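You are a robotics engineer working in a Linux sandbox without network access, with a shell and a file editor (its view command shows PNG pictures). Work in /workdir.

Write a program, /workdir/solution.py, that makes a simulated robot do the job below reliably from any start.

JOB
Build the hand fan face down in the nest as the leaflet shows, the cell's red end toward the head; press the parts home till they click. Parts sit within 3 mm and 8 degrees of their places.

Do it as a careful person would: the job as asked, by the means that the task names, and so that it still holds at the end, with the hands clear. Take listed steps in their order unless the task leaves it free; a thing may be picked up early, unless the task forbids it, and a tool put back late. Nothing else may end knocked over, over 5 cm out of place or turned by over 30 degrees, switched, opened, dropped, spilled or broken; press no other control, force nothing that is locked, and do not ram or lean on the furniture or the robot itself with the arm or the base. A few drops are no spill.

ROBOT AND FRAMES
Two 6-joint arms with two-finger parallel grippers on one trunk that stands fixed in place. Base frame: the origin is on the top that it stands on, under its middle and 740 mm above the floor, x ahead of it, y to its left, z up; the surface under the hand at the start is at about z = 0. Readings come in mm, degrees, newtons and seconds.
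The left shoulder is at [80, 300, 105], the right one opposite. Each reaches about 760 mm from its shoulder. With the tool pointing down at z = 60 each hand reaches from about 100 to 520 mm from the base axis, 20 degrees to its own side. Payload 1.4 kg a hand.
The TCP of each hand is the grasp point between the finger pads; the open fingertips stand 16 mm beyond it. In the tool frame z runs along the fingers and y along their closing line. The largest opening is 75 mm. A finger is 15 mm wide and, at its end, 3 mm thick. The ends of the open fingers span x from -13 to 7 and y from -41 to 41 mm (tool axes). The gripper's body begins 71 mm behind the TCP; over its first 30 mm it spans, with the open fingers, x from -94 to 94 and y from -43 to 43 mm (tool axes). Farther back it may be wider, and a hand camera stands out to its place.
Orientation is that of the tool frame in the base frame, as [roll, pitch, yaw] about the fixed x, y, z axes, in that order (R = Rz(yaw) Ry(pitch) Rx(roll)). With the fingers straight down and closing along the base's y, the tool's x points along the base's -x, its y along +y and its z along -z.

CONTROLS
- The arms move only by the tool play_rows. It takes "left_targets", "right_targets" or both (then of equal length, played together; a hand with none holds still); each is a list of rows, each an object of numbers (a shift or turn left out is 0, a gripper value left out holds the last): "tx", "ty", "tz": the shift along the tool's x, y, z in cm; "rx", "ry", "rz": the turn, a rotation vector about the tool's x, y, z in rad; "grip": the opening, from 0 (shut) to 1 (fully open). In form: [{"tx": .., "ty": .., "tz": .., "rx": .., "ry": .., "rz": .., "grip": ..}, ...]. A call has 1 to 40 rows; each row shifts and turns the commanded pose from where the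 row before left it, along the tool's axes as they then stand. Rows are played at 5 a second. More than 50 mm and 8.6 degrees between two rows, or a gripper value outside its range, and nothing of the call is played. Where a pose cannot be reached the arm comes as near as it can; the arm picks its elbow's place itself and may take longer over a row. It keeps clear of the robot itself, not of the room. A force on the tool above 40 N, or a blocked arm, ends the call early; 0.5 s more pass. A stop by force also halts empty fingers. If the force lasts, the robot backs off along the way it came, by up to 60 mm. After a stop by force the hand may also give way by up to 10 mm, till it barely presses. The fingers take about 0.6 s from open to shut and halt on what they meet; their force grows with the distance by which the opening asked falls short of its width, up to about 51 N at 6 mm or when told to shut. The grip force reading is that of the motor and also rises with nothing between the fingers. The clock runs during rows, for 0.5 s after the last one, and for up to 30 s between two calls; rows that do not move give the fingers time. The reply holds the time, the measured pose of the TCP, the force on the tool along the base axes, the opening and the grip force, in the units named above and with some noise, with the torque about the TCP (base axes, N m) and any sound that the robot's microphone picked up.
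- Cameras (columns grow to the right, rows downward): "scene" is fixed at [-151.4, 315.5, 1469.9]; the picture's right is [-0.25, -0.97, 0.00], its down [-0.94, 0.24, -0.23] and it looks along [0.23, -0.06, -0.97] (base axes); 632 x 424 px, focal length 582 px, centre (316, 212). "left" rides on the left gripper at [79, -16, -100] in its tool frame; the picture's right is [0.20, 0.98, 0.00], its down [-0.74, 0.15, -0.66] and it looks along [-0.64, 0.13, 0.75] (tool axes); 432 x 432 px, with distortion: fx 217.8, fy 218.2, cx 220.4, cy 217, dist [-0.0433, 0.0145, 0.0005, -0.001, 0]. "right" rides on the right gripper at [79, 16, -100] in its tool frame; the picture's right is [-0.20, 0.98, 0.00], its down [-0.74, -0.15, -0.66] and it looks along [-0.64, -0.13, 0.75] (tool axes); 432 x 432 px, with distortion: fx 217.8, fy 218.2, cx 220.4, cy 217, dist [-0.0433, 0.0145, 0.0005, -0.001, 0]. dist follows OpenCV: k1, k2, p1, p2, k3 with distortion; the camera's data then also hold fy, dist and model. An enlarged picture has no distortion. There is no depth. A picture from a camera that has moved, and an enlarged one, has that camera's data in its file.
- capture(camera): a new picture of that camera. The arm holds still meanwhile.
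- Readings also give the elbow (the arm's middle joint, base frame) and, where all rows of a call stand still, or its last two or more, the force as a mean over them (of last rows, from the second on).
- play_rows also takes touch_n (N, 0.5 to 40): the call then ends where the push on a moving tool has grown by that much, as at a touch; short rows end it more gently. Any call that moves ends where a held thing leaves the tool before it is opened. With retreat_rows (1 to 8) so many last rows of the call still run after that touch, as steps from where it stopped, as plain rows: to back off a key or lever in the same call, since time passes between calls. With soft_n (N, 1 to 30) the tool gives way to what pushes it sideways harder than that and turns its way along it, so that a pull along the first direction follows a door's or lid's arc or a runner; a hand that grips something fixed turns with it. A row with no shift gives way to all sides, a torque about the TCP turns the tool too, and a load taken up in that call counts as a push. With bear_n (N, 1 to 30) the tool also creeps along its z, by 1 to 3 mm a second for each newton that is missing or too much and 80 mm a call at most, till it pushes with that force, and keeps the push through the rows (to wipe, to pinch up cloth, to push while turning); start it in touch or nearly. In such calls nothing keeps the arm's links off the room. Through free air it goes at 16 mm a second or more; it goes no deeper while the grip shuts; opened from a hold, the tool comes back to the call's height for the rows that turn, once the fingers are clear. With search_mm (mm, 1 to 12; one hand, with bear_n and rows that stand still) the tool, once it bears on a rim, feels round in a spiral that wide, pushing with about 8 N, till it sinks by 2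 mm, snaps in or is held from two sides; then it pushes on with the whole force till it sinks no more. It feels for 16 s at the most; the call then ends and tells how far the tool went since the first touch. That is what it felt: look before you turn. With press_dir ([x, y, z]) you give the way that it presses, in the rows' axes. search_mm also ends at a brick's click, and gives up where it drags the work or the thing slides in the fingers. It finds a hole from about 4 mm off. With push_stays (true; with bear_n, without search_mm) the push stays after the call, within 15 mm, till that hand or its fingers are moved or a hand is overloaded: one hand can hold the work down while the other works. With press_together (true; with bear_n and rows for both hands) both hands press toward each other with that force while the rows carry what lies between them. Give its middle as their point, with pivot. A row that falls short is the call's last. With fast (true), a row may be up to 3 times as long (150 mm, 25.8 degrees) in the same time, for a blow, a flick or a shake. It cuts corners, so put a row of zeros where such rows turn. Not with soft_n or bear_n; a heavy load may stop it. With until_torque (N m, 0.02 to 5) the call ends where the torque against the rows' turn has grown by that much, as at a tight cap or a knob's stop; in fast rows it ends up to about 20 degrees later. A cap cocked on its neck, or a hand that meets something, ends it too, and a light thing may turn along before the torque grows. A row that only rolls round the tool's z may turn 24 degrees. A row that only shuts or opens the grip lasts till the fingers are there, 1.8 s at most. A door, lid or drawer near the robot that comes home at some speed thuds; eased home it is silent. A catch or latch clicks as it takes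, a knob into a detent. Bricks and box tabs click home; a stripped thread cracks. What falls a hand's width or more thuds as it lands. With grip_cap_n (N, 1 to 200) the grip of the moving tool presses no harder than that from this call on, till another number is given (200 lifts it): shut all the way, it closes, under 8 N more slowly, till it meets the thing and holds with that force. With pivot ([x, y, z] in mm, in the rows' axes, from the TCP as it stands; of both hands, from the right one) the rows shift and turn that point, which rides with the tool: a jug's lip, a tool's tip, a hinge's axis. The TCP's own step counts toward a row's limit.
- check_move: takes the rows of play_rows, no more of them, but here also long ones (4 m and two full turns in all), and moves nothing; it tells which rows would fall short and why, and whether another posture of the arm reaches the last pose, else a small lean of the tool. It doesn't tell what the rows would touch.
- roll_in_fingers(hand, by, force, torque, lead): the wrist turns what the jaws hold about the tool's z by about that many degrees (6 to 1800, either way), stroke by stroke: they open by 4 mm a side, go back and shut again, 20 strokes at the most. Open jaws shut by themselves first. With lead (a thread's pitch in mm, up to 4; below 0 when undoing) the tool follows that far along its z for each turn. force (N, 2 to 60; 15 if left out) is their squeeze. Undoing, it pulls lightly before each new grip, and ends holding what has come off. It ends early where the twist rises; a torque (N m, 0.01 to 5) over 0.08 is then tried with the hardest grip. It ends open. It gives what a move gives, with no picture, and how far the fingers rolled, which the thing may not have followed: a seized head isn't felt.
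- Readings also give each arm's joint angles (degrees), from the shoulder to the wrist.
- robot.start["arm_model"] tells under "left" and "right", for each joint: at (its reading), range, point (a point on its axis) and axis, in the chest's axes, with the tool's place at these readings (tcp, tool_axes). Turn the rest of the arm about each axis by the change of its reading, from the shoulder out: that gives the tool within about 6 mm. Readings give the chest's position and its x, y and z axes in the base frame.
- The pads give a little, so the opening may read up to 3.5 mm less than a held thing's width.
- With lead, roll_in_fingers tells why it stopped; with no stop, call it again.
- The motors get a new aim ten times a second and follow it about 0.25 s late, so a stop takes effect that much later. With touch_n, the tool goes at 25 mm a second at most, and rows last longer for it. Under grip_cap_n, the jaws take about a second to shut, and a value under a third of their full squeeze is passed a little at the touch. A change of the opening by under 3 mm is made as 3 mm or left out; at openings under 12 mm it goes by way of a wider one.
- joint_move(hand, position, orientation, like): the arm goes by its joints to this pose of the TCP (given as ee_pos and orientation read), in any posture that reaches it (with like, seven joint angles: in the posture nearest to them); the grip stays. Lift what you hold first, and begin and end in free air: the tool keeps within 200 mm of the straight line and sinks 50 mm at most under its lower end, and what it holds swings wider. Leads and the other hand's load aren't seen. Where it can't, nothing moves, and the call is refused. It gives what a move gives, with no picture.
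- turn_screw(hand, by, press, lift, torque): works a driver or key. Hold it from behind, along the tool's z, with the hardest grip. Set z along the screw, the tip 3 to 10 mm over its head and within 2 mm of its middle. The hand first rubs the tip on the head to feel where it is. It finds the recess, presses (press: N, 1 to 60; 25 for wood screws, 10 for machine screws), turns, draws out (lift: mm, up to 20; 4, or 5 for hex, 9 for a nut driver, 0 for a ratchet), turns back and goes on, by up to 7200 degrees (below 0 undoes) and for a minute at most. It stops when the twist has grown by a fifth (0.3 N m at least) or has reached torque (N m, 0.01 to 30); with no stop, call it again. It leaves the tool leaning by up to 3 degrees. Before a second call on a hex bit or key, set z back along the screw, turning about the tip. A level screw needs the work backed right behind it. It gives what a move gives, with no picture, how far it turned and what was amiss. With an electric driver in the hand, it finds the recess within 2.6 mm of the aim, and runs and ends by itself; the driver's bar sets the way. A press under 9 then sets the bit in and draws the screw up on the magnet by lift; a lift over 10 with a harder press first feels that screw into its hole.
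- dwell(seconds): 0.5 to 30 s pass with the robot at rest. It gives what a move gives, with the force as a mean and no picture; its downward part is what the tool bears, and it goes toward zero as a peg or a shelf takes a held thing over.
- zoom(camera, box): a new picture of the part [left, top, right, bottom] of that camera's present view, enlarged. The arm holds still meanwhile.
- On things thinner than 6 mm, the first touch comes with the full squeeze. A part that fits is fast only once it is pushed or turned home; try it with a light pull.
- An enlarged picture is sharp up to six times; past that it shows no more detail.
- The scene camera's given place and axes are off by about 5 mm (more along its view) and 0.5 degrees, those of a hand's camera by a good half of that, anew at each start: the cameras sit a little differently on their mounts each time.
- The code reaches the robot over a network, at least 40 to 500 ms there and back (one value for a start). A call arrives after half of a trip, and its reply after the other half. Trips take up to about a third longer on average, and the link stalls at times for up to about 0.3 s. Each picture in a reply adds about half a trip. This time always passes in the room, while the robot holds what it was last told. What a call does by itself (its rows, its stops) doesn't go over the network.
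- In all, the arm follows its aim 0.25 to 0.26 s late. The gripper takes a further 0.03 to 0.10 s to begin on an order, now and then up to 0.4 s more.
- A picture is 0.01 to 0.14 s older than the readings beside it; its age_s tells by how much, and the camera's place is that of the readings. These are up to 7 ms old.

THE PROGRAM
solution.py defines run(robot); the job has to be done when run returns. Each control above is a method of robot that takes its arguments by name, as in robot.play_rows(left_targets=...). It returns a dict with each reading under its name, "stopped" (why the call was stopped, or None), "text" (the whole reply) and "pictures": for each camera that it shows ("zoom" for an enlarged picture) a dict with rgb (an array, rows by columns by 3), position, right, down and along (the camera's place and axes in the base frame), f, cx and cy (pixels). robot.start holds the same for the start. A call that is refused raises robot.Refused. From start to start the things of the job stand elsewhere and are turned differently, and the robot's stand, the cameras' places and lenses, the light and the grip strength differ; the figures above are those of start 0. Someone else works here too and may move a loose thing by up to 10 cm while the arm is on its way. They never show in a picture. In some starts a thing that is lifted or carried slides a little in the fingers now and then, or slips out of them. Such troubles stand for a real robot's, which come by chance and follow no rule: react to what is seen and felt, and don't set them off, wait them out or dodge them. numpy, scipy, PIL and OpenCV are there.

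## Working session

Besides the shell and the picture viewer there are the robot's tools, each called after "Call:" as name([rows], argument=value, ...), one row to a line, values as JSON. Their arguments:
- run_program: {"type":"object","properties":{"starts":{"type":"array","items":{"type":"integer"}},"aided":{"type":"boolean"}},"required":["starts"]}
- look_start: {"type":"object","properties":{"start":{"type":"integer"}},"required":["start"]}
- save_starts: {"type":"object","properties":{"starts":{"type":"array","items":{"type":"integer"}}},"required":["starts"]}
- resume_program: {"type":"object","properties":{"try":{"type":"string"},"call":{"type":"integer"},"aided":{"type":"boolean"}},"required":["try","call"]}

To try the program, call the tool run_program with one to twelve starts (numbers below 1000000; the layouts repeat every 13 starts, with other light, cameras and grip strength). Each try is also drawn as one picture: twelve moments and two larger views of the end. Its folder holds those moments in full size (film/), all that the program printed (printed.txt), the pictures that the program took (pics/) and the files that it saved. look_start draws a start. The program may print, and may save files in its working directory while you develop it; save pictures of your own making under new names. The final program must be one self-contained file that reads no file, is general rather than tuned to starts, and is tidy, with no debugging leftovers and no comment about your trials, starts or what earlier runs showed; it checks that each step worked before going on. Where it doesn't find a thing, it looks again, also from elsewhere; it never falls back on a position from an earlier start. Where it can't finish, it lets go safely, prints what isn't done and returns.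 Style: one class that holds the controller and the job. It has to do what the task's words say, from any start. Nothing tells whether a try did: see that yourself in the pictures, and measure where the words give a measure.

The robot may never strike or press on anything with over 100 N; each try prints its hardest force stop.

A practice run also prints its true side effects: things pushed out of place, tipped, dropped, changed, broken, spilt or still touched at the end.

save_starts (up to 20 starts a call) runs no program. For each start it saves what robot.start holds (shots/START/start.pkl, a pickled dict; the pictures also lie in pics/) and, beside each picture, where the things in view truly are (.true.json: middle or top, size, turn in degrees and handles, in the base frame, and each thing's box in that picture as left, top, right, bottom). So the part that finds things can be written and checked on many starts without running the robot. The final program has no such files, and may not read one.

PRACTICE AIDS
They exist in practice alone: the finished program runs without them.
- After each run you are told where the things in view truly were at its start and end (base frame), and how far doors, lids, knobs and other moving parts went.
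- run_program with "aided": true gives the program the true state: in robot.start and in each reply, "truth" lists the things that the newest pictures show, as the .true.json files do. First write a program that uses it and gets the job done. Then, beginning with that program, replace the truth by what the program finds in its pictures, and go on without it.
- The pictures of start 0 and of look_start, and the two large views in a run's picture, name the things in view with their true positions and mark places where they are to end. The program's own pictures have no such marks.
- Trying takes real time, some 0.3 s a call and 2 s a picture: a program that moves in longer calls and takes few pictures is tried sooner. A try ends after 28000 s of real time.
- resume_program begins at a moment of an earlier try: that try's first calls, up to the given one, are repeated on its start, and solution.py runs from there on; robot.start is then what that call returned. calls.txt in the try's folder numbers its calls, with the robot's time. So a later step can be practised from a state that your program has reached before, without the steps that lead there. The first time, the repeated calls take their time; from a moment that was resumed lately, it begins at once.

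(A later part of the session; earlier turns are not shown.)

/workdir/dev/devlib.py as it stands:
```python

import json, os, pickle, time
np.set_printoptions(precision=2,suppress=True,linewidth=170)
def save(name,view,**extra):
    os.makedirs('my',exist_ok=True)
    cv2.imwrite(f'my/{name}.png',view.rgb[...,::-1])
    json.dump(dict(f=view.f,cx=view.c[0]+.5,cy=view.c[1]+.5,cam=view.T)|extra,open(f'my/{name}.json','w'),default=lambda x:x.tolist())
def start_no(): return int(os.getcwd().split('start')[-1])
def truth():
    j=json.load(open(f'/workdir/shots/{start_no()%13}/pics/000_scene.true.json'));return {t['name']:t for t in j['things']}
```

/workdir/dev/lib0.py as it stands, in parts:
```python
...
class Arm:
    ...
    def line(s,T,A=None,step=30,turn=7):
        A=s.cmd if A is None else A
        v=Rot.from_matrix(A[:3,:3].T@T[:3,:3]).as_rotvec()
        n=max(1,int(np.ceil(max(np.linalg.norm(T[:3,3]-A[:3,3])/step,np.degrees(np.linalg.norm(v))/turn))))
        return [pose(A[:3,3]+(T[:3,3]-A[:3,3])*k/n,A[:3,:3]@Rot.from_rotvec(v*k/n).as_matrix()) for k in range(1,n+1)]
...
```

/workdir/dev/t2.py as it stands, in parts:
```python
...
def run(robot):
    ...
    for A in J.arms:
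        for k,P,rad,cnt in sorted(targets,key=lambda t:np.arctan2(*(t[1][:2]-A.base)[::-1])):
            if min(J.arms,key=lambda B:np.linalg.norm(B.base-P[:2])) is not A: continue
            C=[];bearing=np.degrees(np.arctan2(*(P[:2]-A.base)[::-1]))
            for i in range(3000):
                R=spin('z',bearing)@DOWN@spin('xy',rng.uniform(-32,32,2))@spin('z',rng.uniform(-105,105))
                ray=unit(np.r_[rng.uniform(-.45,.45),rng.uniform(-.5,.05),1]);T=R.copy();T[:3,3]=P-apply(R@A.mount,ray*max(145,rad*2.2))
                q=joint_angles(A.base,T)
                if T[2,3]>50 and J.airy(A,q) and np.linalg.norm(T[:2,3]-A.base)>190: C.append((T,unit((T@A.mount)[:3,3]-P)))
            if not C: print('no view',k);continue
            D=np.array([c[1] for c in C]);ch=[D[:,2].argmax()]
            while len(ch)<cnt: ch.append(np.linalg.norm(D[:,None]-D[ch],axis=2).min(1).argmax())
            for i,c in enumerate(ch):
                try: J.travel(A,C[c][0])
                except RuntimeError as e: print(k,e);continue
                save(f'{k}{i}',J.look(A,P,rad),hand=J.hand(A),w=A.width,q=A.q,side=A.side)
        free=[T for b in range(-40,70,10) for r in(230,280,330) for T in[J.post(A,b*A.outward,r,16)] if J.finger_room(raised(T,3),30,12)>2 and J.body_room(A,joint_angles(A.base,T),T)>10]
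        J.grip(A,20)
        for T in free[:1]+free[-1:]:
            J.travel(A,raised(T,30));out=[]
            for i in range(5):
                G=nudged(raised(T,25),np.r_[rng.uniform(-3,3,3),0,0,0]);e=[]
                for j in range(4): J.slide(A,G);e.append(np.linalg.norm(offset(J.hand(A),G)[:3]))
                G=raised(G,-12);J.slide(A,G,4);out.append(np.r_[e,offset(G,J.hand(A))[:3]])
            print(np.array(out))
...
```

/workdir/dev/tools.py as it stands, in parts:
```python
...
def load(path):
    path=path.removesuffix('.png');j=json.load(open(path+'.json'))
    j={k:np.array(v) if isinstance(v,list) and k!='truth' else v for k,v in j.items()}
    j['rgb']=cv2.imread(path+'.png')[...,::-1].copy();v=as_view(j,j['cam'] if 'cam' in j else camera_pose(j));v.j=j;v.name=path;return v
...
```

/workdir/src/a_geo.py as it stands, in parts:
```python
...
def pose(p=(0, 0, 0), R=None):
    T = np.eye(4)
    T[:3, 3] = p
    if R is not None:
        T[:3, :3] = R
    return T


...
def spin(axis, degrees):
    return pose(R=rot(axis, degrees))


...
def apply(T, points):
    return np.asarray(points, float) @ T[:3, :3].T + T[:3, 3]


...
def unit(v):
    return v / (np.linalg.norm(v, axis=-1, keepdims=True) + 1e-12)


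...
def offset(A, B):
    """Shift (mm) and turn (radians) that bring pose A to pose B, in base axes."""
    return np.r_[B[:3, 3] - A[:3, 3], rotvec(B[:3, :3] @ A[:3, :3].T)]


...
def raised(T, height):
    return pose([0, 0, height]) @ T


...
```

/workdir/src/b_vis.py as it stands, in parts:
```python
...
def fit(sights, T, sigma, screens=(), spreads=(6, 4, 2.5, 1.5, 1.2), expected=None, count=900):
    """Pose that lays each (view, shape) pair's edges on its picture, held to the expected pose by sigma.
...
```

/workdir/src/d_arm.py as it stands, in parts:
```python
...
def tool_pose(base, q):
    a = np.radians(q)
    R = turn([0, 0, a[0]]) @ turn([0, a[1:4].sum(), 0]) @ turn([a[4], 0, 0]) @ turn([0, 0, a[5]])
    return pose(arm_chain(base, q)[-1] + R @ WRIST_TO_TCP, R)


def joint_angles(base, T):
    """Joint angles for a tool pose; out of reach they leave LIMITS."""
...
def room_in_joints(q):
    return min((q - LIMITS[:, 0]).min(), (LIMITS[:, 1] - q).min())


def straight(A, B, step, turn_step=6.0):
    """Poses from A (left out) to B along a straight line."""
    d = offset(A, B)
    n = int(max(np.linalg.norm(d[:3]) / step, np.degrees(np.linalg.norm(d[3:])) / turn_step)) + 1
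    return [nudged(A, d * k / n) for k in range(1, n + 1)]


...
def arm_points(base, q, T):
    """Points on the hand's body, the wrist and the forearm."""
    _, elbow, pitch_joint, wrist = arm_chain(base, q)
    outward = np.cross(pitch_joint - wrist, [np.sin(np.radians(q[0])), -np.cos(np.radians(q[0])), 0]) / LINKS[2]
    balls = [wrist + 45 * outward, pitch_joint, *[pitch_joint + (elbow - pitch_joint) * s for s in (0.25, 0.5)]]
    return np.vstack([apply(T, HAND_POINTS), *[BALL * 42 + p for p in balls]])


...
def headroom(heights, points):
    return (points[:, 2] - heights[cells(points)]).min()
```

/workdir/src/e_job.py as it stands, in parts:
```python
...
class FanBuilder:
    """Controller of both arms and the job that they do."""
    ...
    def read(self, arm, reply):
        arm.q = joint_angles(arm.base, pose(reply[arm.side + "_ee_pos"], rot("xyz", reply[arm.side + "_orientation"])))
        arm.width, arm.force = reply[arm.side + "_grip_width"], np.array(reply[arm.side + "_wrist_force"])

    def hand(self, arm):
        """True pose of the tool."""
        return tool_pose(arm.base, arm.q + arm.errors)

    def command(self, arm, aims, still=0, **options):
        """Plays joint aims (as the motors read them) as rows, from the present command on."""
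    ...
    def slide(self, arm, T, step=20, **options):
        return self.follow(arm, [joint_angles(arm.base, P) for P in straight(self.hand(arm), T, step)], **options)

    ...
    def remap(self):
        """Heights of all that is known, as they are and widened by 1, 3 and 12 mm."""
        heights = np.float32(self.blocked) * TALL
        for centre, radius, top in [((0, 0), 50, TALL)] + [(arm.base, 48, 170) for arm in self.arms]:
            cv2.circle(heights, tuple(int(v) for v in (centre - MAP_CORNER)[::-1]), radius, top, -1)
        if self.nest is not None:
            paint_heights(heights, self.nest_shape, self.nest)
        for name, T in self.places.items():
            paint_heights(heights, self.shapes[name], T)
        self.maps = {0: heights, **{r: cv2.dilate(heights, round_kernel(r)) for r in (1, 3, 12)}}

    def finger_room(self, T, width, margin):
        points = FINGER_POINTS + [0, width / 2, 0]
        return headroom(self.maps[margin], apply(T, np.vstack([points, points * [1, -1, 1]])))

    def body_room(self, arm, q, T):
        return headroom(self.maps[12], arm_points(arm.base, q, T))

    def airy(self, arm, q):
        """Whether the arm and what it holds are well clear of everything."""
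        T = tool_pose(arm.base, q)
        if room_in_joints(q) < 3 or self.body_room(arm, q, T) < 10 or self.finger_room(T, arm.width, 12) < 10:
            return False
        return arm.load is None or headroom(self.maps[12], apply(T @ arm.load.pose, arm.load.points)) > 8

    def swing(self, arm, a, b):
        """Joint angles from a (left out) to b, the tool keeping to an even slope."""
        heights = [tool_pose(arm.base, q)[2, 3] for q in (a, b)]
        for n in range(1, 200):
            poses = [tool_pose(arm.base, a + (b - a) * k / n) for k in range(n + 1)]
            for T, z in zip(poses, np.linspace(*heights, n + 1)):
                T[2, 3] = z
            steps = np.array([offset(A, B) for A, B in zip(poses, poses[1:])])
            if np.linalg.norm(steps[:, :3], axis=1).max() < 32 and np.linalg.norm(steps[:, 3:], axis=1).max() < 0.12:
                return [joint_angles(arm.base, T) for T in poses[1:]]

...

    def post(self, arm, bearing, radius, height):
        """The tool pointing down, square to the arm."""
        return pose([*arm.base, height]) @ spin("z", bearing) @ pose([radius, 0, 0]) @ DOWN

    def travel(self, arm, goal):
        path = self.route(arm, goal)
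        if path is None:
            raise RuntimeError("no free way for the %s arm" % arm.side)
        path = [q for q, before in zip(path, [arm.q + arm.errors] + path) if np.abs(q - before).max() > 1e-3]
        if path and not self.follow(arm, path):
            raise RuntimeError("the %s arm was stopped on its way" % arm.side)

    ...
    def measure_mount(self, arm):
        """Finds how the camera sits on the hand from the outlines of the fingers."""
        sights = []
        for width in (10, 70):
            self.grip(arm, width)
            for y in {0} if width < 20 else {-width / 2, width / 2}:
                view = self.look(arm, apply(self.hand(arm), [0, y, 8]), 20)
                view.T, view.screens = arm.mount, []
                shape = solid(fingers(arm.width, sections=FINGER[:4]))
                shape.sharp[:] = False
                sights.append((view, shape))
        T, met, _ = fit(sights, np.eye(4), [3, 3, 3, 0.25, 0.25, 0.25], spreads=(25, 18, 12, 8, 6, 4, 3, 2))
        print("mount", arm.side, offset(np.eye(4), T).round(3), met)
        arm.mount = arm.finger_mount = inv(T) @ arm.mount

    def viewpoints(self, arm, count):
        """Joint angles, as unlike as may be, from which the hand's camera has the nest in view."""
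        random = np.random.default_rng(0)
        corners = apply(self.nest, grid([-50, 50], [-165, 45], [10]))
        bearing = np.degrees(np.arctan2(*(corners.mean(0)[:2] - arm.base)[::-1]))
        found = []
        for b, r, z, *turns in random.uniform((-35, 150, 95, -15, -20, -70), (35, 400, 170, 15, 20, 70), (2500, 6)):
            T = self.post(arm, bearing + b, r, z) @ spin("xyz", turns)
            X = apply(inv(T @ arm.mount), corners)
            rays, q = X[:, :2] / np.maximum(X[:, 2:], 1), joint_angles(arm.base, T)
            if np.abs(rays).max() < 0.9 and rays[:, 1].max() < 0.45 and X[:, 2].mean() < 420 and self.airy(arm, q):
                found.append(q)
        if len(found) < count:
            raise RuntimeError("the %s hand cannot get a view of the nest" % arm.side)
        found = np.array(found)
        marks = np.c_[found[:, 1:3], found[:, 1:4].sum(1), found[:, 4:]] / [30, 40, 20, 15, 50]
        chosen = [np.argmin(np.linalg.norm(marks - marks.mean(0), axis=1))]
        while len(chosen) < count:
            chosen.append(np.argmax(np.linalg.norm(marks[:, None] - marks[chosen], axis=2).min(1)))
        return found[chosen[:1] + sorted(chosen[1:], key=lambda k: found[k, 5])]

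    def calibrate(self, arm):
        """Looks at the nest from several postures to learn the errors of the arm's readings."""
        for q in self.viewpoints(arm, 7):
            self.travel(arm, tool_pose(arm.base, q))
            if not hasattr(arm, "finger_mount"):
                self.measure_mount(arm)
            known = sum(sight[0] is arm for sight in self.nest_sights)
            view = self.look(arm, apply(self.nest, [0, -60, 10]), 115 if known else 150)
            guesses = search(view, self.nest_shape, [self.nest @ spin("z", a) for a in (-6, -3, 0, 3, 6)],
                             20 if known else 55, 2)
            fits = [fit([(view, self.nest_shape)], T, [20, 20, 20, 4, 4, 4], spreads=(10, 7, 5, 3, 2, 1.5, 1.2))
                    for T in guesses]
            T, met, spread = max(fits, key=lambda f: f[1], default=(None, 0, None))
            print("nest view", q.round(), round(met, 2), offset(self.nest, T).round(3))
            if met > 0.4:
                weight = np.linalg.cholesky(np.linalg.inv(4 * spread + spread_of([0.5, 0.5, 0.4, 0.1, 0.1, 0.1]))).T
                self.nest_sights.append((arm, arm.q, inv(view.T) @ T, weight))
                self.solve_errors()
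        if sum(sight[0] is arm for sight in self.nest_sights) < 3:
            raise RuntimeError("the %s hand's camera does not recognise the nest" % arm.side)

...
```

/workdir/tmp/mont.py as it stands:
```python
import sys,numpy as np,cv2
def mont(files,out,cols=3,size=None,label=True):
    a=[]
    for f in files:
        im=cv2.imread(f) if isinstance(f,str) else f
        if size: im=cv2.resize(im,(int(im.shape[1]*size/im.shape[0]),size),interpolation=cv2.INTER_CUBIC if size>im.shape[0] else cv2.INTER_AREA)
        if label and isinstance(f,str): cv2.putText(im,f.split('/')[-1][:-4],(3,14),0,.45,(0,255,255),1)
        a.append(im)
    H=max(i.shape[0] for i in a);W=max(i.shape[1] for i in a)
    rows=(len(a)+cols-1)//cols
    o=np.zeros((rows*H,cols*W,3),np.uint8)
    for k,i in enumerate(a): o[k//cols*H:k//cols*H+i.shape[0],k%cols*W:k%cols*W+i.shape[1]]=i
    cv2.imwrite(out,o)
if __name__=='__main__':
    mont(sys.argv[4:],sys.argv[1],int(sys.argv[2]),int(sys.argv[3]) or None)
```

```bash
cd /workdir && python3 - <<'E'
s=open('src/e_job.py').read()
a=s.index('    def swing(self');b=s.index('    def post(self')
s=s[:a]+'''    def eased(self, arm, T):
        """Joint angles for a pose on the way; where the wrist cannot bend enough, the tool leans outward."""
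        return np.minimum(joint_angles(arm.base, T), [np.inf, np.inf, np.inf, 84, np.inf, np.inf])

    def swing(self, arm, a, b):
        """Joint angles from a (left out) to b, the tool keeping to an even slope."""
        heights = [tool_pose(arm.base, q)[2, 3] for q in (a, b)]
        for n in range(int(np.abs(b - a).max() / 9) + 1, 200):
            poses = [tool_pose(arm.base, a + (b - a) * k / n) for k in range(n + 1)]
            for T, z in zip(poses, np.linspace(*heights, n + 1)):
                T[2, 3] = z
            steps = np.array([offset(A, B) for A, B in zip(poses, poses[1:])])
            if np.linalg.norm(steps[:, :3], axis=1).max() < 32 and np.linalg.norm(steps[:, 3:], axis=1).max() < 0.12:
                return [self.eased(arm, T) for T in poses[1:]]

    def drawn_in(self, arm, T, radius):
        out = T[:2, 3] - arm.base
        return self.eased(arm, pose([*(min(0, radius - np.linalg.norm(out)) * unit(out)), 0]) @ T)

    def route(self, arm, goal):
        """The lowest free way to the goal: up, across (if need be drawn in) and down."""
        ends = [self.hand(arm), goal]
        for height in range(int(min(T[2, 3] for T in ends)), 200, 12):
            above = [raised(T, max(0, height - T[2, 3])) for T in ends]
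            a, b = (self.eased(arm, T) for T in above)
            if not (self.airy(arm, a) and self.airy(arm, b)):
                continue
            bearings = [a[0], (a[0] + b[0]) / 2, b[0]]
            detours = [[self.drawn_in(arm, T, radius) for T in above] for radius in (320, 260, 200)]
            detours += [[self.eased(arm, self.post(arm, bearing, radius, height)) for bearing in bearings[part]]
                        for part in (slice(1, 2), slice(3)) for radius in (260, 190)]
            for between in ([], *detours):
                stops = [a, *between, b]
                across = [q for pair in zip(stops, stops[1:]) for q in self.swing(arm, *pair)]
                if all(self.airy(arm, q) for q in across):
                    up, down = straight(ends[0], above[0], 20), straight(above[1], goal, 20)
                    return [self.eased(arm, T) for T in up] + across + [self.eased(arm, T) for T in down[:-1]] + [
                        joint_angles(arm.base, goal)]
        return None

'''+s[b:]
open('src/e_job.py','w').write(s)
E
./mk dev/t2.py
```

```text
built
```

Call:
run_program(starts=[11,9])

```text
start 11: the program crashed; ended at 69 s after 43 calls; force stops 0; side effects: none; picture: runs/013_start11/film.png
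truly, at the start (base frame, mm): front housing middle [439.0, 216.0, 13.0], turned -7.0 degrees; round grille middle [135.0, 9.0, 6.0], turned -172.0 degrees; copper heat sink middle [246.0, 263.0, 5.0], turned -56.0 degrees; small motor middle [120.0, 234.0, 8.0], turned -175.0 degrees; small rotor middle [280.0, 344.0, 8.0], turned 137.0 degrees; bare frame middle [382.0, 417.0, 9.0], turned 7.0 degrees; driver board middle [187.0, 377.0, 19.0], turned -88.0 degrees; banded cell middle [332.0, 264.0, 9.0], turned 24.0 degrees; cell clamp middle [211.0, -151.0, 6.0], turned -110.0 degrees; wire loop middle [188.0, 327.0, 16.0], turned -88.0 degrees; open back shell middle [389.0, 43.0, 17.0], turned -13.0 degrees; trim ring middle [139.0, 114.0, 5.0], turned -117.0 degrees; carton of trim rings middle [599.0, -345.0, 55.0], turned -88.0 degrees; hand fan leaflet middle [604.0, 189.0, 133.0], turned -87.0 degrees; carton of rotors middle [593.0, -155.0, 85.0], turned -89.0 degrees; parts pallet middle [187.0, 377.0, 8.0], turned -88.0 degrees
truly, at the end (base frame, mm): front housing middle [439.0, 216.0, 13.0], turned -7.0 degrees; ceramic cooler tile middle [186.0, 427.0, 16.0], turned -88.0 degrees; round grille middle [135.0, 9.0, 6.0], turned -172.0 degrees; copper heat sink middle [246.0, 263.0, 5.0], turned -56.0 degrees; small motor middle [120.0, 234.0, 8.0], turned -175.0 degrees; small rotor middle [280.0, 344.0, 8.0], turned 137.0 degrees; bare frame middle [382.0, 417.0, 9.0], turned 7.0 degrees; driver board middle [187.0, 377.0, 19.0], turned -88.0 degrees; banded cell middle [332.0, 264.0, 9.0], turned 24.0 degrees; wire loop middle [188.0, 327.0, 16.0], turned -88.0 degrees; open back shell middle [389.0, 43.0, 17.0], turned -13.0 degrees; trim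 ring middle [139.0, 114.0, 5.0], turned -117.0 degrees; parts pallet middle [187.0, 377.0, 8.0], turned -88.0 degrees; hand fan leaflet middle [604.0, 189.0, 133.0], turned -87.0 degrees
nest guess [336.   176.36   7.88] -90.05313894688749 0.7471755657998115
t 15.480417490005493
mount left [-2.85  2.13  0.9  -0.    0.    0.  ] 0.6279108509373329
nest view [ -4. -10. 110.  83.  -0.  -3.] 0.75 [-13.09 -12.04   1.3   -0.03   0.02   0.  ]
nest view [-43.   9.  93.  84. -14. -69.] 0.7 [ 1.1  -4.7   0.66 -0.   -0.   -0.  ]
nest view [-53. -27. 125.  60. -11. -62.] 0.71 [-0.12 -3.23 -1.12 -0.02  0.01  0.  ]
nest view [-29.  -6. 107.  82.  22. -45.] 0.72 [-0.74  1.2   1.25  0.    0.01  0.01]
nest view [-40.  -4. 110.  82. -21.  32.] 0.71 [-1.    0.61  0.3  -0.02  0.   -0.  ]
nest view [  5. -29. 117.  76.  11.  46.] 0.68 [ 2.28  1.32 -1.75 -0.01 -0.    0.01]
nest view [-11.  -7. 111.  85.  22.  77.] 0.7 [-2.5  -0.35 -1.03 -0.01  0.01  0.  ]
left errors [-0.03 -0.58  0.64 -0.84 -1.34  0.19] mount [-0.8  -0.16  0.1  -0.15 -0.32 -0.15] nest [334.4  178.03] -89.86962849650763
mount right [ 6.98  1.72 -5.81 -0.   -0.    0.  ] 0.6499813977299868
nest view [ 58.   9.  87.  77.  -6. -19.] 0.72 [ 1.45 -6.26 -2.19 -0.01 -0.01 -0.01]
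nest view [ 45.  18.  88.  79. -22. -72.] 0.7 [-0.51 -2.31 -2.21 -0.01  0.01 -0.  ]
nest view [ 69. -20. 126.  51.  -8. -55.] 0.72 [ 1.29  0.89  1.5   0.   -0.    0.  ]
nest view [ 80.  31.  77.  78.  20. -43.] 0.7 [ 0.68 -2.62  3.15 -0.   -0.01  0.  ]
nest view [64. 32. 60. 85. -9. 47.] 0.7 [ 0.87  0.38 -0.39  0.01  0.01  0.  ]
nest view [73. 28. 68. 79. 14. 48.] 0.68 [0.56 0.93 0.84 0.01 0.   0.01]
Traceback (most recent call last):
  File "solution.py", line 778, in run
    J.calibrate(A);J.park(A)
    ~~~~~~~~~~~^^^
  File "solution.py", line 720, in calibrate
    self.travel(arm, tool_pose(arm.base, q))
    ~~~~~~~~~~~^^^^^^^^^^^^^^^^^^^^^^^^^^^^^
  File "solution.py", line 624, in travel
    raise RuntimeError("no free way for the %s arm" % arm.side)
RuntimeError: no free way for the right arm

start 9: the program crashed; ended at 73 s after 43 calls; force stops 0; side effects: none; picture: runs/013_start9/film.png
truly, at the start (base frame, mm): front housing middle [352.0, 278.0, 13.0], turned 117.0 degrees; round grille middle [221.0, 40.0, 6.0], turned 19.0 degrees; copper heat sink middle [407.0, 182.0, 5.0], turned -95.0 degrees; small motor middle [219.0, 499.0, 8.0], turned 65.0 degrees; small rotor middle [408.0, 501.0, 8.0], turned -34.0 degrees; bare frame middle [139.0, 141.0, 9.0], turned -91.0 degrees; driver board middle [225.0, 336.0, 19.0], turned -86.0 degrees; banded cell middle [113.0, -36.0, 9.0], turned -126.0 degrees; cell clamp middle [124.0, 58.0, 6.0], turned -143.0 degrees; wire loop middle [228.0, 286.0, 16.0], turned -86.0 degrees; open back shell middle [412.0, 51.0, 17.0], turned 3.0 degrees; trim ring middle [210.0, -102.0, 5.0], turned 141.0 degrees; parts pallet middle [225.0, 336.0, 8.0], turned -86.0 degrees; carton of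 trim rings middle [599.0, -345.0, 55.0], turned -88.0 degrees; hand fan leaflet middle [588.0, 160.0, 133.0], turned -90.0 degrees; carton of rotors middle [593.0, -155.0, 85.0], turned -89.0 degrees
truly, at the end (base frame, mm): front housing middle [352.0, 278.0, 13.0], turned 117.0 degrees; ceramic cooler tile middle [222.0, 386.0, 16.0], turned -86.0 degrees; round grille middle [221.0, 40.0, 6.0], turned 19.0 degrees; copper heat sink middle [407.0, 182.0, 5.0], turned -95.0 degrees; small rotor middle [408.0, 501.0, 8.0], turned -34.0 degrees; bare frame middle [139.0, 141.0, 9.0], turned -91.0 degrees; driver board middle [225.0, 336.0, 19.0], turned -86.0 degrees; banded cell middle [113.0, -36.0, 9.0], turned -126.0 degrees; cell clamp middle [124.0, 58.0, 6.0], turned -143.0 degrees; wire loop middle [228.0, 286.0, 16.0], turned -86.0 degrees; open back shell middle [412.0, 51.0, 17.0], turned 3.0 degrees; trim ring middle [210.0, -102.0, 5.0], turned 141.0 degrees; parts pallet middle [225.0, 336.0, 8.0], turned -86.0 degrees; hand fan leaflet middle [588.0, 160.0, 133.0], turned -90.0 degrees
nest guess [322.43 164.71  -8.91] -90.20958104555812 0.7381618848168081
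t 16.768765211105347
mount left [-6.26  3.03  1.82 -0.   -0.   -0.01] 0.6826558475279124
nest view [-11. -10. 110.  83.  -0.  -3.] 0.77 [11.8  18.72 -3.88  0.02  0.02  0.01]
nest view [-61.  14.  95.  77. -12. -64.] 0.63 [-1.08 -4.73  1.96 -0.   -0.01 -0.01]
nest view [-60. -27. 125.  60. -11. -62.] 0.68 [ 0.94 -2.8  -0.51 -0.01  0.    0.  ]
nest view [-36.  -6. 107.  82.  22. -45.] 0.7 [-1.44  0.54  0.15 -0.01  0.01  0.  ]
nest view [-47.  -4. 110.  82. -21.  32.] 0.75 [-0.58  0.84 -0.83 -0.02  0.01 -0.01]
nest view [ -2. -29. 117.  76.  11.  46.] 0.7 [ 2.61  0.51 -0.83 -0.01 -0.    0.01]
nest view [-18.  -7. 111.  85.  22.  77.] 0.73 [-2.3  -0.56 -1.21 -0.01  0.01  0.  ]
left errors [-0.   -0.54  0.57 -1.18  1.34  0.96] mount [-0.58 -0.25 -0.61 -0.18 -0.23 -0.09] nest [335.25 172.69] -90.45942497687943
mount right [ 3.14  2.15 -9.38  0.   -0.   -0.  ] 0.585224551805545
nest view [ 78.  10.  99.  64.  -2. -20.] 0.68 [-6.25  4.26  5.33  0.04  0.02 -0.01]
nest view [ 45.  18.  88.  79. -22. -72.] 0.65 [-1.81 -3.68 -6.9  -0.02  0.01 -0.  ]
nest view [ 69. -20. 126.  51.  -8. -55.] 0.69 [1.52 1.3  0.96 0.01 0.   0.01]
nest view [ 80.  31.  77.  78.  20. -43.] 0.66 [ 0.39 -1.29  3.74  0.   -0.01  0.01]
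nest view [64. 32. 60. 85. -9. 47.] 0.67 [ 0.05  0.9  -1.4   0.01  0.02  0.01]
nest view [73. 28. 68. 79. 14. 48.] 0.66 [0.27 0.95 0.56 0.01 0.01 0.01]
Traceback (most recent call last):
  File "solution.py", line 778, in run
    J.calibrate(A);J.park(A)
    ~~~~~~~~~~~^^^
  File "solution.py", line 720, in calibrate
    self.travel(arm, tool_pose(arm.base, q))
    ~~~~~~~~~~~^^^^^^^^^^^^^^^^^^^^^^^^^^^^^
  File "solution.py", line 624, in travel
    raise RuntimeError("no free way for the %s arm" % arm.side)
RuntimeError: no free way for the right arm
```

```bash
cd /workdir && python3 - <<'E'
s=open('src/e_job.py').read()
s=s.replace('''for r in (1, 3, 12)}}''','''for r in (1, 3, 6, 12, 20)}}''').replace("widened by 1, 3 and 12 mm","widened by some margins")
a=s.index('    def body_room(self');b=s.index('    def eased(self')
s=s[:a]+'''    def body_room(self, arm, q, T, margin):
        return headroom(self.maps[margin], arm_points(arm.base, q, T))

    def airy(self, arm, q, margin):
        """Whether the arm and what it holds are clear of everything by the margin."""
        T, gap = tool_pose(arm.base, q), min(margin, 10)
        if room_in_joints(q) < 1 or min(self.body_room(arm, q, T, margin), self.finger_room(T, arm.width, margin)) < gap:
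            return False
        return arm.load is None or headroom(self.maps[margin], apply(T @ arm.load.pose, arm.load.points)) > gap

'''+s[b:]
s=s.replace("def route(self, arm, goal):","def route(self, arm, goal, margin):").replace("self.airy(arm, a) and self.airy(arm, b)","self.airy(arm, a, margin) and self.airy(arm, b, margin)").replace("all(self.airy(arm, q) for","all(self.airy(arm, q, margin) for")
s=s.replace("path = self.route(arm, goal)\n","path = self.route(arm, goal, 12) or self.route(arm, goal, 3)\n")
s=s.replace("< 420 and self.airy(arm, q):","< 420 and room_in_joints(q) > 4 and self.airy(arm, q, 20):")
s=s.replace("""        T, met, _ = fit(sights, np.eye(4), [3, 3, 3, 0.25, 0.25, 0.25], spreads=(25, 18, 12, 8, 6, 4, 3, 2))
""","""        fits = [fit(sights, pose(depth * arm.mount[:3, 2]), [6, 4, 6, 0.25, 0.25, 0.25], expected=np.eye(4),
                    spreads=(25, 18, 12, 8, 6, 4, 3, 2)) for depth in (-8, 0, 8)]
        T, met, _ = max(fits, key=lambda f: f[1])
""")
open('src/e_job.py','w').write(s)
s=open('dev/t2.py').read()
s=s.replace("J.airy(A,q)","room_in_joints(q)>4 and J.airy(A,q,20)").replace("joint_angles(A.base,T),T)>10","joint_angles(A.base,T),T,20)>10")
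open('dev/t2.py','w').write(s)
s=open('src/e_job.py').read()
s=s.replace('''            print("nest view", q.round(), round(met, 2), offset(self.nest, T).round(3))\n''','')
open('src/e_job.py','w').write(s)
E
./mk dev/t2.py
```

```text
built
```

Call:
run_program(starts=[11,9])

```text
start 11: the program ran to its end; ended at 530 s after 308 calls; force stops 0; side effects: none; picture: runs/014_start11/film.png
truly, at the start (base frame, mm): front housing middle [439.0, 216.0, 13.0], turned -7.0 degrees; round grille middle [135.0, 9.0, 6.0], turned -172.0 degrees; copper heat sink middle [246.0, 263.0, 5.0], turned -56.0 degrees; small motor middle [120.0, 234.0, 8.0], turned -175.0 degrees; small rotor middle [280.0, 344.0, 8.0], turned 137.0 degrees; bare frame middle [382.0, 417.0, 9.0], turned 7.0 degrees; driver board middle [187.0, 377.0, 19.0], turned -88.0 degrees; banded cell middle [332.0, 264.0, 9.0], turned 24.0 degrees; cell clamp middle [211.0, -151.0, 6.0], turned -110.0 degrees; wire loop middle [188.0, 327.0, 16.0], turned -88.0 degrees; open back shell middle [389.0, 43.0, 17.0], turned -13.0 degrees; trim ring middle [139.0, 114.0, 5.0], turned -117.0 degrees; carton of trim rings middle [599.0, -345.0, 55.0], turned -88.0 degrees; hand fan leaflet middle [604.0, 189.0, 133.0], turned -87.0 degrees; carton of rotors middle [593.0, -155.0, 85.0], turned -89.0 degrees; parts pallet middle [187.0, 377.0, 8.0], turned -88.0 degrees
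truly, at the end (base frame, mm): front housing middle [439.0, 216.0, 13.0], turned -7.0 degrees; ceramic cooler tile middle [186.0, 427.0, 16.0], turned -88.0 degrees; round grille middle [135.0, 9.0, 6.0], turned -172.0 degrees; copper heat sink middle [246.0, 263.0, 5.0], turned -56.0 degrees; small motor middle [120.0, 234.0, 8.0], turned -175.0 degrees; small rotor middle [280.0, 344.0, 8.0], turned 137.0 degrees; bare frame middle [440.0, 447.0, 9.0], turned 6.0 degrees; driver board middle [187.0, 377.0, 19.0], turned -88.0 degrees; banded cell middle [332.0, 264.0, 9.0], turned 24.0 degrees; cell clamp middle [211.0, -151.0, 6.0], turned -110.0 degrees; wire loop middle [188.0, 327.0, 16.0], turned -88.0 degrees; open back shell middle [389.0, 43.0, 17.0], turned -13.0 degrees; trim ring middle [139.0, 114.0, 5.0], turned -117.0 degrees; parts pallet middle [187.0, 377.0, 8.0], turned -88.0 degrees
nest guess [336.12 176.42   7.75] -90.0786368403759 0.7366957666493628
t 14.847058057785034
mount left [-2.84  2.12  0.86 -0.    0.    0.  ] 0.7074502283632412
left errors [-0.05 -0.61  0.9  -1.14 -1.7   0.27] mount [-1.33 -0.29  0.07 -0.23 -0.33 -0.15] nest [336.35 178.92] -89.93715811506482
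mount right [ 6.99  1.73 -5.83 -0.   -0.    0.  ] 0.6581291057913989
right errors [-0.25  0.64 -0.57 -0.2  -1.   -0.48] mount [ 0.21  0.2  -0.57  0.17 -0.15  0.11] nest [335.39 176.08] -90.24536731936344
resid [2.17 2.03 0.91 1.39 1.44 0.92] t 111.16208243370056
no view motor
no view shella
no view housing
no view loop
[[ 0.78  0.51  0.66  0.5   0.5  -0.31  0.55]
 [ 2.15  1.37  1.17  1.37 -1.23  0.04 -0.01]
 [ 1.76  3.23  1.43  1.71  0.69  1.76  0.52]
 [ 4.18  3.36  2.22  2.38  2.19  0.79  0.3 ]
 [ 3.91  5.65  2.61  1.59  0.77  1.26  2.21]]
touch left [260.16 415.03  15.53] [ 2.3 -0.9  9.9]
[[ 2.48  2.6   1.99  2.9   0.13 -1.41  2.74]
 [ 2.27  2.45  0.94  0.89  0.45  0.74 -0.06]
 [ 3.62  0.89  0.89  1.3   0.86  2.18  1.32]
 [ 2.03  1.44  1.61  1.69  0.01  1.47  1.9 ]
 [ 0.65  1.15  2.24  0.91  0.82  1.53  3.11]]
touch left [225.83 589.24  19.67] [ 1.4  2.2 10.8]
[[ 1.47  1.13  1.28  1.36  0.54 -0.59  1.21]
 [ 1.68  0.73  0.73  1.01 -0.53  0.87  1.41]
 [ 1.56  1.56  1.7   0.81  0.62  0.88  3.78]
 [ 4.09  2.72  2.22  1.54  0.08 -0.06  1.27]
 [ 2.81  1.43  1.01  1.27  1.71  0.57  1.29]]
touch right [ 275.34 -120.7    14.59] [2.  0.4 8.5]
[[ 3.24  1.28  1.5   1.85  2.15  0.1   2.6 ]
 [ 2.22  0.56  1.13  0.87 -0.38  0.39  2.03]
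 [ 3.83  2.72  1.31  1.04  0.15  0.4   1.34]
 [ 1.31  1.09  1.76  0.88 -1.35 -0.01  1.06]
 [ 0.73  1.21  1.47  2.59 -0.76 -0.88  1.36]]
touch right [ 226.39 -586.71   14.61] [ 1.4 -2.3  7.2]
t 636.5801908969879

start 9: the program ran to its end; ended at 540 s after 312 calls; force stops 0; side effects: none; picture: runs/014_start9/film.png
truly, at the start (base frame, mm): front housing middle [352.0, 278.0, 13.0], turned 117.0 degrees; round grille middle [221.0, 40.0, 6.0], turned 19.0 degrees; copper heat sink middle [407.0, 182.0, 5.0], turned -95.0 degrees; small motor middle [219.0, 499.0, 8.0], turned 65.0 degrees; small rotor middle [408.0, 501.0, 8.0], turned -34.0 degrees; bare frame middle [139.0, 141.0, 9.0], turned -91.0 degrees; driver board middle [225.0, 336.0, 19.0], turned -86.0 degrees; banded cell middle [113.0, -36.0, 9.0], turned -126.0 degrees; cell clamp middle [124.0, 58.0, 6.0], turned -143.0 degrees; wire loop middle [228.0, 286.0, 16.0], turned -86.0 degrees; open back shell middle [412.0, 51.0, 17.0], turned 3.0 degrees; trim ring middle [210.0, -102.0, 5.0], turned 141.0 degrees; parts pallet middle [225.0, 336.0, 8.0], turned -86.0 degrees; carton of trim rings middle [599.0, -345.0, 55.0], turned -88.0 degrees; hand fan leaflet middle [588.0, 160.0, 133.0], turned -90.0 degrees; carton of rotors middle [593.0, -155.0, 85.0], turned -89.0 degrees
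truly, at the end (base frame, mm): front housing middle [352.0, 278.0, 13.0], turned 117.0 degrees; ceramic cooler tile middle [222.0, 386.0, 16.0], turned -86.0 degrees; round grille middle [221.0, 40.0, 6.0], turned 19.0 degrees; copper heat sink middle [407.0, 182.0, 5.0], turned -95.0 degrees; small rotor middle [408.0, 501.0, 8.0], turned -34.0 degrees; bare frame middle [139.0, 141.0, 9.0], turned -91.0 degrees; driver board middle [225.0, 336.0, 19.0], turned -86.0 degrees; banded cell middle [113.0, -36.0, 9.0], turned -126.0 degrees; cell clamp middle [124.0, 58.0, 6.0], turned -143.0 degrees; wire loop middle [228.0, 286.0, 16.0], turned -86.0 degrees; open back shell middle [412.0, 51.0, 17.0], turned 3.0 degrees; trim ring middle [210.0, -102.0, 5.0], turned 141.0 degrees; parts pallet middle [225.0, 336.0, 8.0], turned -86.0 degrees
nest guess [322.4  164.69  -8.82] -90.21143667652989 0.7364503924471881
t 15.450541973114014
mount left [-6.27  3.03  1.82 -0.   -0.   -0.01] 0.7119317646899167
left errors [-0.01 -0.33  0.48 -1.28  1.07  0.87] mount [-1.21 -0.3  -0.7  -0.21 -0.15 -0.09] nest [337.06 172.6 ] -90.4974429461305
mount right [ 3.18  2.13 -9.38 -0.   -0.   -0.01] 0.6452382178172903
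right errors [-0.87  1.06 -0.5   1.24  0.59 -1.75] mount [ 0.58  0.63 -0.65  0.41 -0.1  -0.02] nest [335.94 169.53] -90.86786977759397
resid [2.17 2.2  1.25 1.26 1.43 0.96] t 115.25706911087036
no view shellb
no view shella
no view sink
no view rotor
[[ 0.66  2.04  1.29  0.66  0.73  0.25  0.58]
 [ 3.59  1.34  2.12  2.53  1.89  1.24  0.54]
 [ 2.6   3.17  2.83  1.65 -0.58 -1.36  1.62]
 [ 3.11  1.25  1.35  1.45  1.52  1.05  1.25]
 [ 2.18  1.19  0.68  0.49  0.18  0.53 -0.23]]
touch left [287.33 339.52  14.37] [0.8 0.7 6.4]
[[ 2.53  1.33  1.91  1.55  0.68  0.45  2.37]
 [ 3.56  2.44  2.79  1.28  0.83 -0.5   2.24]
 [ 5.83  2.59  2.22  2.55 -0.98  0.49 -0.29]
 [ 1.97  2.05  1.57  3.23  0.93 -0.66  0.73]
 [ 3.21  1.88  1.44  0.77 -0.81  0.52  2.07]]
touch left [227.25 587.15  17.45] [0.4 2.9 9.1]
[[ 1.75  0.98  0.43  1.09  0.54  1.27  0.37]
 [ 3.15  2.55  2.51  2.98  0.16  1.2   1.03]
 [ 2.38  1.55  1.92  1.22  0.19  0.03  0.41]
 [ 4.25  0.98  1.29  1.55  0.84 -0.2   1.1 ]
 [ 3.25  1.24  1.87  0.99 -0.72  0.66  0.35]]
touch right [ 260.74 -185.29   14.14] [ 0.6 -0.3  8.2]
[[ 0.97  1.16  1.33  1.87  0.55 -0.37  3.35]
 [ 2.87  1.41  1.72  2.35  1.86 -2.58  4.82]
 [ 5.75  2.44  1.62  1.65  0.52 -2.68  1.99]
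 [ 4.42  0.97  1.91  2.5  -0.05 -0.03  1.15]
 [ 2.27  1.26  1.67  3.89  2.38 -0.97  1.59]]
touch right [ 226.17 -588.15   15.25] [ 2.2 -3.   6.9]
t 648.8088486194611
```

```bash
cd /workdir
cat dev/devlib.py - > dev/t3.py <<'E'
def run(robot):
    J=FanBuilder(robot);J.remap();LOG=[];rng=np.random.default_rng(start_no())
    for A in J.arms: J.slide(A,J.post(A,0,200,130),30)
    A=J.arms[1]
    for b,r,yaw in((-20,300,0),(30,240,60)):
        J.travel(A,J.post(A,b,r,90)@spin('z',yaw));c=A.q+A.lead;c0=c.copy();d=np.ones(6)
        for i in range(130):
            d=np.where(rng.random(6)<.2,-d,d);d=np.where(np.abs(c-c0)>2.5,-np.sign(c-c0),d)
            step=d*rng.choice([0,.05,.1,.2,.3,.5,1.0],6)
            A.lead=c-A.q;c=c+step
            J.command(A,[c],still=1);LOG.append((b,c.copy(),A.q.copy(),A.force.copy()))
        A.lead=c-A.q
    pickle.dump(LOG,open('log.pk','wb'))
E
./mk dev/t3.py
cat > tmp/cal.py <<'E'
exec(open('dev/tools.py').read())
for s in(11,9):
    D=pickle.load(open(f'runs/014_start{s}/cal.pk','rb'))
    for side,q,seen,w in D['sights']:
        b,e,m,fm,gm=D['arms'][side];o=offset(D['nest'],tool_pose(b,q+e)@m@seen);print(s,side[0],q.round(),o[:3],np.degrees(o[3:]))
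E
python3 tmp/cal.py
```

```text
built
11 l [-27. -18. 112.  84.   2.  -2.] [ 0.84  0.47 -0.24] [-0.73 -0.07  0.08]
11 l [-43.  10.  93.  84. -12. -69.] [-0.04  0.21  0.22] [ 0.3  -0.03 -0.26]
11 l [-54. -26. 124.  62.  -9. -63.] [ 0.35 -2.75  0.52] [-0.5   0.18  0.1 ]
11 l [-29.  -5. 107.  83.  23. -46.] [-0.44  0.46 -0.08] [0.07 0.28 0.09]
11 l [-48.  20.  90.  82.   5. -18.] [-1.26 -1.46  0.4 ] [-0.07  0.19 -0.31]
11 l [-39.  -3. 109.  83. -20.  32.] [-0.38  1.33 -0.31] [-0.74 -0.18  0.04]
11 l [-18. -12. 107.  85.  21.  72.] [ 0.51 -0.   -0.71] [-0.55 -0.12  0.19]
11 r [ 58.   8.  88.  76.  -5. -19.] [-0.58  1.05 -0.64] [0.2  0.11 0.21]
11 r [ 45.  17.  88.  80. -22. -72.] [-0.38 -0.49 -1.11] [ 0.17  0.46 -0.12]
11 r [ 69. -20. 126.  51.  -7. -55.] [-0.22  1.51  0.87] [0.24 0.3  0.44]
11 r [ 67.  -6. 115.  66.  11. -50.] [ 2.21 -2.26  1.22] [0.55 0.27 0.44]
11 r [ 80.  30.  78.  78.  21. -43.] [-0.89 -1.04  0.52] [-0.29 -0.36  0.24]
11 r [70. 23. 80. 65. 12. 43.] [2.47 0.53 0.16] [ 0.41  0.16 -0.02]
11 r [ 80. -27. 130.  64.   5.  57.] [-0.14  0.93 -0.97] [-0.1   0.11  0.13]
9 l [-34. -17. 112.  84.   1.  -2.] [ 0.46  0.26 -0.04] [-0.57  0.16  0.01]
9 l [-60.  13.  96.  78. -12. -63.] [-0.54 -0.46  0.51] [-0.01  0.12 -0.15]
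9 l [-60. -26. 125.  61. -12. -63.] [ 0.03 -2.26  0.87] [-0.27  0.2   0.14]
9 l [-36.  -6. 108.  83.  20. -47.] [-1.06  0.1  -0.7 ] [-0.39  0.65  0.09]
9 l [-46.  -4. 109.  83. -22.  31.] [-0.31  0.65 -0.35] [-0.51 -0.11 -0.21]
9 l [-20. -26. 129.  65.   3.  56.] [ 1.41  1.15 -0.4 ] [-0.29 -0.16  0.32]
9 l [-24. -11. 107.  85.  19.  73.] [-0.5  -0.51 -0.28] [-0.39 -0.01 -0.01]
9 r [ 58.   9.  87.  77.  -6. -18.] [-1.16  0.87 -0.47] [0.14 0.25 0.47]
9 r [ 45.  17.  88.  78. -24. -72.] [-0.78 -1.66 -1.24] [ 0.26  0.54 -0.09]
9 r [ 69. -20. 126.  50.  -9. -54.] [-0.02  2.51  1.45] [0.43 0.24 0.44]
9 r [ 68.  -5. 114.  65.  10. -49.] [ 1.76 -1.07  0.25] [1.   0.46 0.64]
9 r [ 81.  30.  77.  77.  19. -42.] [-0.86 -0.11  0.93] [-0.16 -0.    0.48]
9 r [70. 23. 80. 62. 11. 43.] [ 2.69  0.02 -0.13] [ 0.23  0.26 -0.01]
9 r [ 80. -28. 130.  63.   4.  58.] [-0.13  0.08 -0.21] [0.32 0.12 0.11]
```

Call:
run_program(starts=[13,19])

```text
start 13: the program ran to its end; ended at 354 s after 264 calls; force stops 0; side effects: none; picture: runs/015_start13/film.png
truly, at the start (base frame, mm): front housing middle [170.0, 53.0, 13.0], turned 150.0 degrees; ceramic cooler tile middle [232.0, 416.0, 16.0], turned -123.0 degrees; round grille middle [347.0, -78.0, 6.0], turned -148.0 degrees; copper heat sink middle [240.0, 85.0, 5.0], turned -90.0 degrees; small rotor middle [300.0, 564.0, 8.0], turned 158.0 degrees; bare frame middle [156.0, 598.0, 9.0], turned 15.0 degrees; driver board middle [204.0, 374.0, 19.0], turned -123.0 degrees; banded cell middle [186.0, -61.0, 9.0], turned -150.0 degrees; cell clamp middle [383.0, 266.0, 6.0], turned -99.0 degrees; wire loop middle [176.0, 332.0, 16.0], turned -123.0 degrees; open back shell middle [348.0, 109.0, 17.0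], turned 19.0 degrees; trim ring middle [9.0, 130.0, 5.0], turned -63.0 degrees; hand fan leaflet middle [548.0, 235.0, 133.0], turned -87.0 degrees; carton of trim rings middle [549.0, -295.0, 55.0], turned -88.0 degrees; parts pallet middle [204.0, 374.0, 8.0], turned -123.0 degrees; carton of rotors middle [543.0, -105.0, 85.0], turned -89.0 degrees
truly, at the end (base frame, mm): front housing middle [170.0, 53.0, 13.0], turned 150.0 degrees; ceramic cooler tile middle [232.0, 416.0, 16.0], turned -123.0 degrees; round grille middle [347.0, -78.0, 6.0], turned -148.0 degrees; copper heat sink middle [240.0, 85.0, 5.0], turned -90.0 degrees; small rotor middle [300.0, 564.0, 8.0], turned 158.0 degrees; bare frame middle [156.0, 598.0, 9.0], turned 15.0 degrees; driver board middle [204.0, 374.0, 19.0], turned -123.0 degrees; banded cell middle [186.0, -61.0, 9.0], turned -150.0 degrees; cell clamp middle [383.0, 266.0, 6.0], turned -99.0 degrees; wire loop middle [176.0, 332.0, 16.0], turned -123.0 degrees; open back shell middle [348.0, 109.0, 17.0], turned 19.0 degrees; trim ring middle [9.0, 130.0, 5.0], turned -63.0 degrees; parts pallet middle [204.0, 374.0, 8.0], turned -123.0 degrees; carton of rotors middle [543.0, -105.0, 85.0], turned -89.0 degrees; hand fan leaflet middle [548.0, 235.0, 133.0], turned -87.0 degrees; carton of trim rings middle [549.0, -295.0, 55.0], turned -88.0 degrees

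start 19: the program ran to its end; ended at 376 s after 264 calls; force stops 0; side effects: none; picture: runs/015_start19/film.png
truly, at the start (base frame, mm): front housing middle [52.0, 450.0, 13.0], turned 28.0 degrees; ceramic cooler tile middle [292.0, 411.0, 16.0], turned -106.0 degrees; round grille middle [96.0, 81.0, 6.0], turned -5.0 degrees; copper heat sink middle [397.0, 285.0, 5.0], turned 141.0 degrees; small motor middle [153.0, 247.0, 8.0], turned -16.0 degrees; small rotor middle [192.0, 500.0, 8.0], turned -48.0 degrees; bare frame middle [237.0, 26.0, 9.0], turned -159.0 degrees; driver board middle [278.0, 363.0, 19.0], turned -106.0 degrees; banded cell middle [114.0, 187.0, 9.0], turned -114.0 degrees; cell clamp middle [119.0, -80.0, 6.0], turned -72.0 degrees; wire loop middle [263.0, 315.0, 16.0], turned -106.0 degrees; open back shell middle [400.0, 26.0, 17.0], turned 9.0 degrees; trim ring middle [253.0, -127.0, 5.0], turned -68.0 degrees; parts pallet middle [278.0, 363.0, 8.0], turned -106.0 degrees; carton of trim rings middle [599.0, -345.0, 55.0], turned -88.0 degrees; hand fan leaflet middle [586.0, 170.0, 133.0], turned -86.0 degrees
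truly, at the end (base frame, mm): front housing middle [52.0, 450.0, 13.0], turned 28.0 degrees; ceramic cooler tile middle [292.0, 411.0, 16.0], turned -106.0 degrees; round grille middle [96.0, 81.0, 6.0], turned -5.0 degrees; copper heat sink middle [397.0, 285.0, 5.0], turned 141.0 degrees; small motor middle [153.0, 247.0, 8.0], turned -16.0 degrees; bare frame middle [237.0, 26.0, 9.0], turned -159.0 degrees; driver board middle [278.0, 363.0, 19.0], turned -106.0 degrees; banded cell middle [114.0, 187.0, 9.0], turned -114.0 degrees; cell clamp middle [119.0, -80.0, 6.0], turned -72.0 degrees; wire loop middle [263.0, 315.0, 16.0], turned -106.0 degrees; open back shell middle [400.0, 26.0, 17.0], turned 9.0 degrees; trim ring middle [253.0, -127.0, 5.0], turned -68.0 degrees; parts pallet middle [278.0, 363.0, 8.0], turned -106.0 degrees; carton of rotors middle [593.0, -155.0, 85.0], turned -89.0 degrees; hand fan leaflet middle [586.0, 170.0, 133.0], turned -86.0 degrees; carton of trim rings middle [599.0, -345.0, 55.0], turned -88.0 degrees
```

```bash
cd /workdir && cat > tmp/plot.py <<'E'
import numpy as np,cv2
def plot(series,W=440,H=300,title='',lim=None):
    im=np.full((H,W,3),255,np.uint8);A=np.vstack([np.c_[s[0],s[1]] for s in series]);lo=A.min(0);hi=A.max(0)
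    if lim is not None: lo[1],hi[1]=lim
    f=lambda x,y:(int(30+(x-lo[0])/(hi[0]-lo[0]+1e-9)*(W-40)),int(H-15-(y-lo[1])/(hi[1]-lo[1]+1e-9)*(H-30)))
    for ax in(0,1):
        st=10**np.floor(np.log10((hi[ax]-lo[ax])/2+1e-9));st*=1 if (hi[ax]-lo[ax])/st<10 else 2
        for v in np.arange(np.ceil(lo[ax]/st)*st,hi[ax],st):
            a,b=(f(v,lo[1]),f(v,hi[1])) if ax==0 else (f(lo[0],v),f(hi[0],v));cv2.line(im,a,b,(225,225,225));cv2.putText(im,f'{v:.3g}',(a[0]-8,H-3) if ax==0 else (0,a[1]),0,.33,0)
    for k,s in enumerate(series):
        c=[(200,0,0),(0,0,220),(0,150,0),(150,0,150),(0,150,200)][k%5];P=[f(x,y) for x,y in zip(s[0],s[1])]
        for p in P: cv2.circle(im,p,2,c,-1)
        if len(s)<3:
            for a,b in zip(P,P[1:]): cv2.line(im,a,b,c,1,cv2.LINE_AA)
    cv2.putText(im,title,(40,12),0,.45,0);return im
E
cat > tmp/fr.py <<'E'
exec(open('dev/tools.py').read())
from plot import plot
ims=[]
for s,b in((13,-20),(19,-20),(13,30)):
    L=[l for l in pickle.load(open(f'runs/015_start{s}/log.pk','rb')) if l[0]==b];c=np.array([l[1] for l in L]);q=np.array([l[2] for l in L])
    for j in range(6): ims.append(plot([(c[:,j]-c[0,j],c[:,j]-q[:,j])],310,330,f's{s} b{b} j{j+1} lag vs cmd'))
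mont(ims,'tmp/a.png',6)
E
python3 tmp/fr.py
```

```text
(no output)
```

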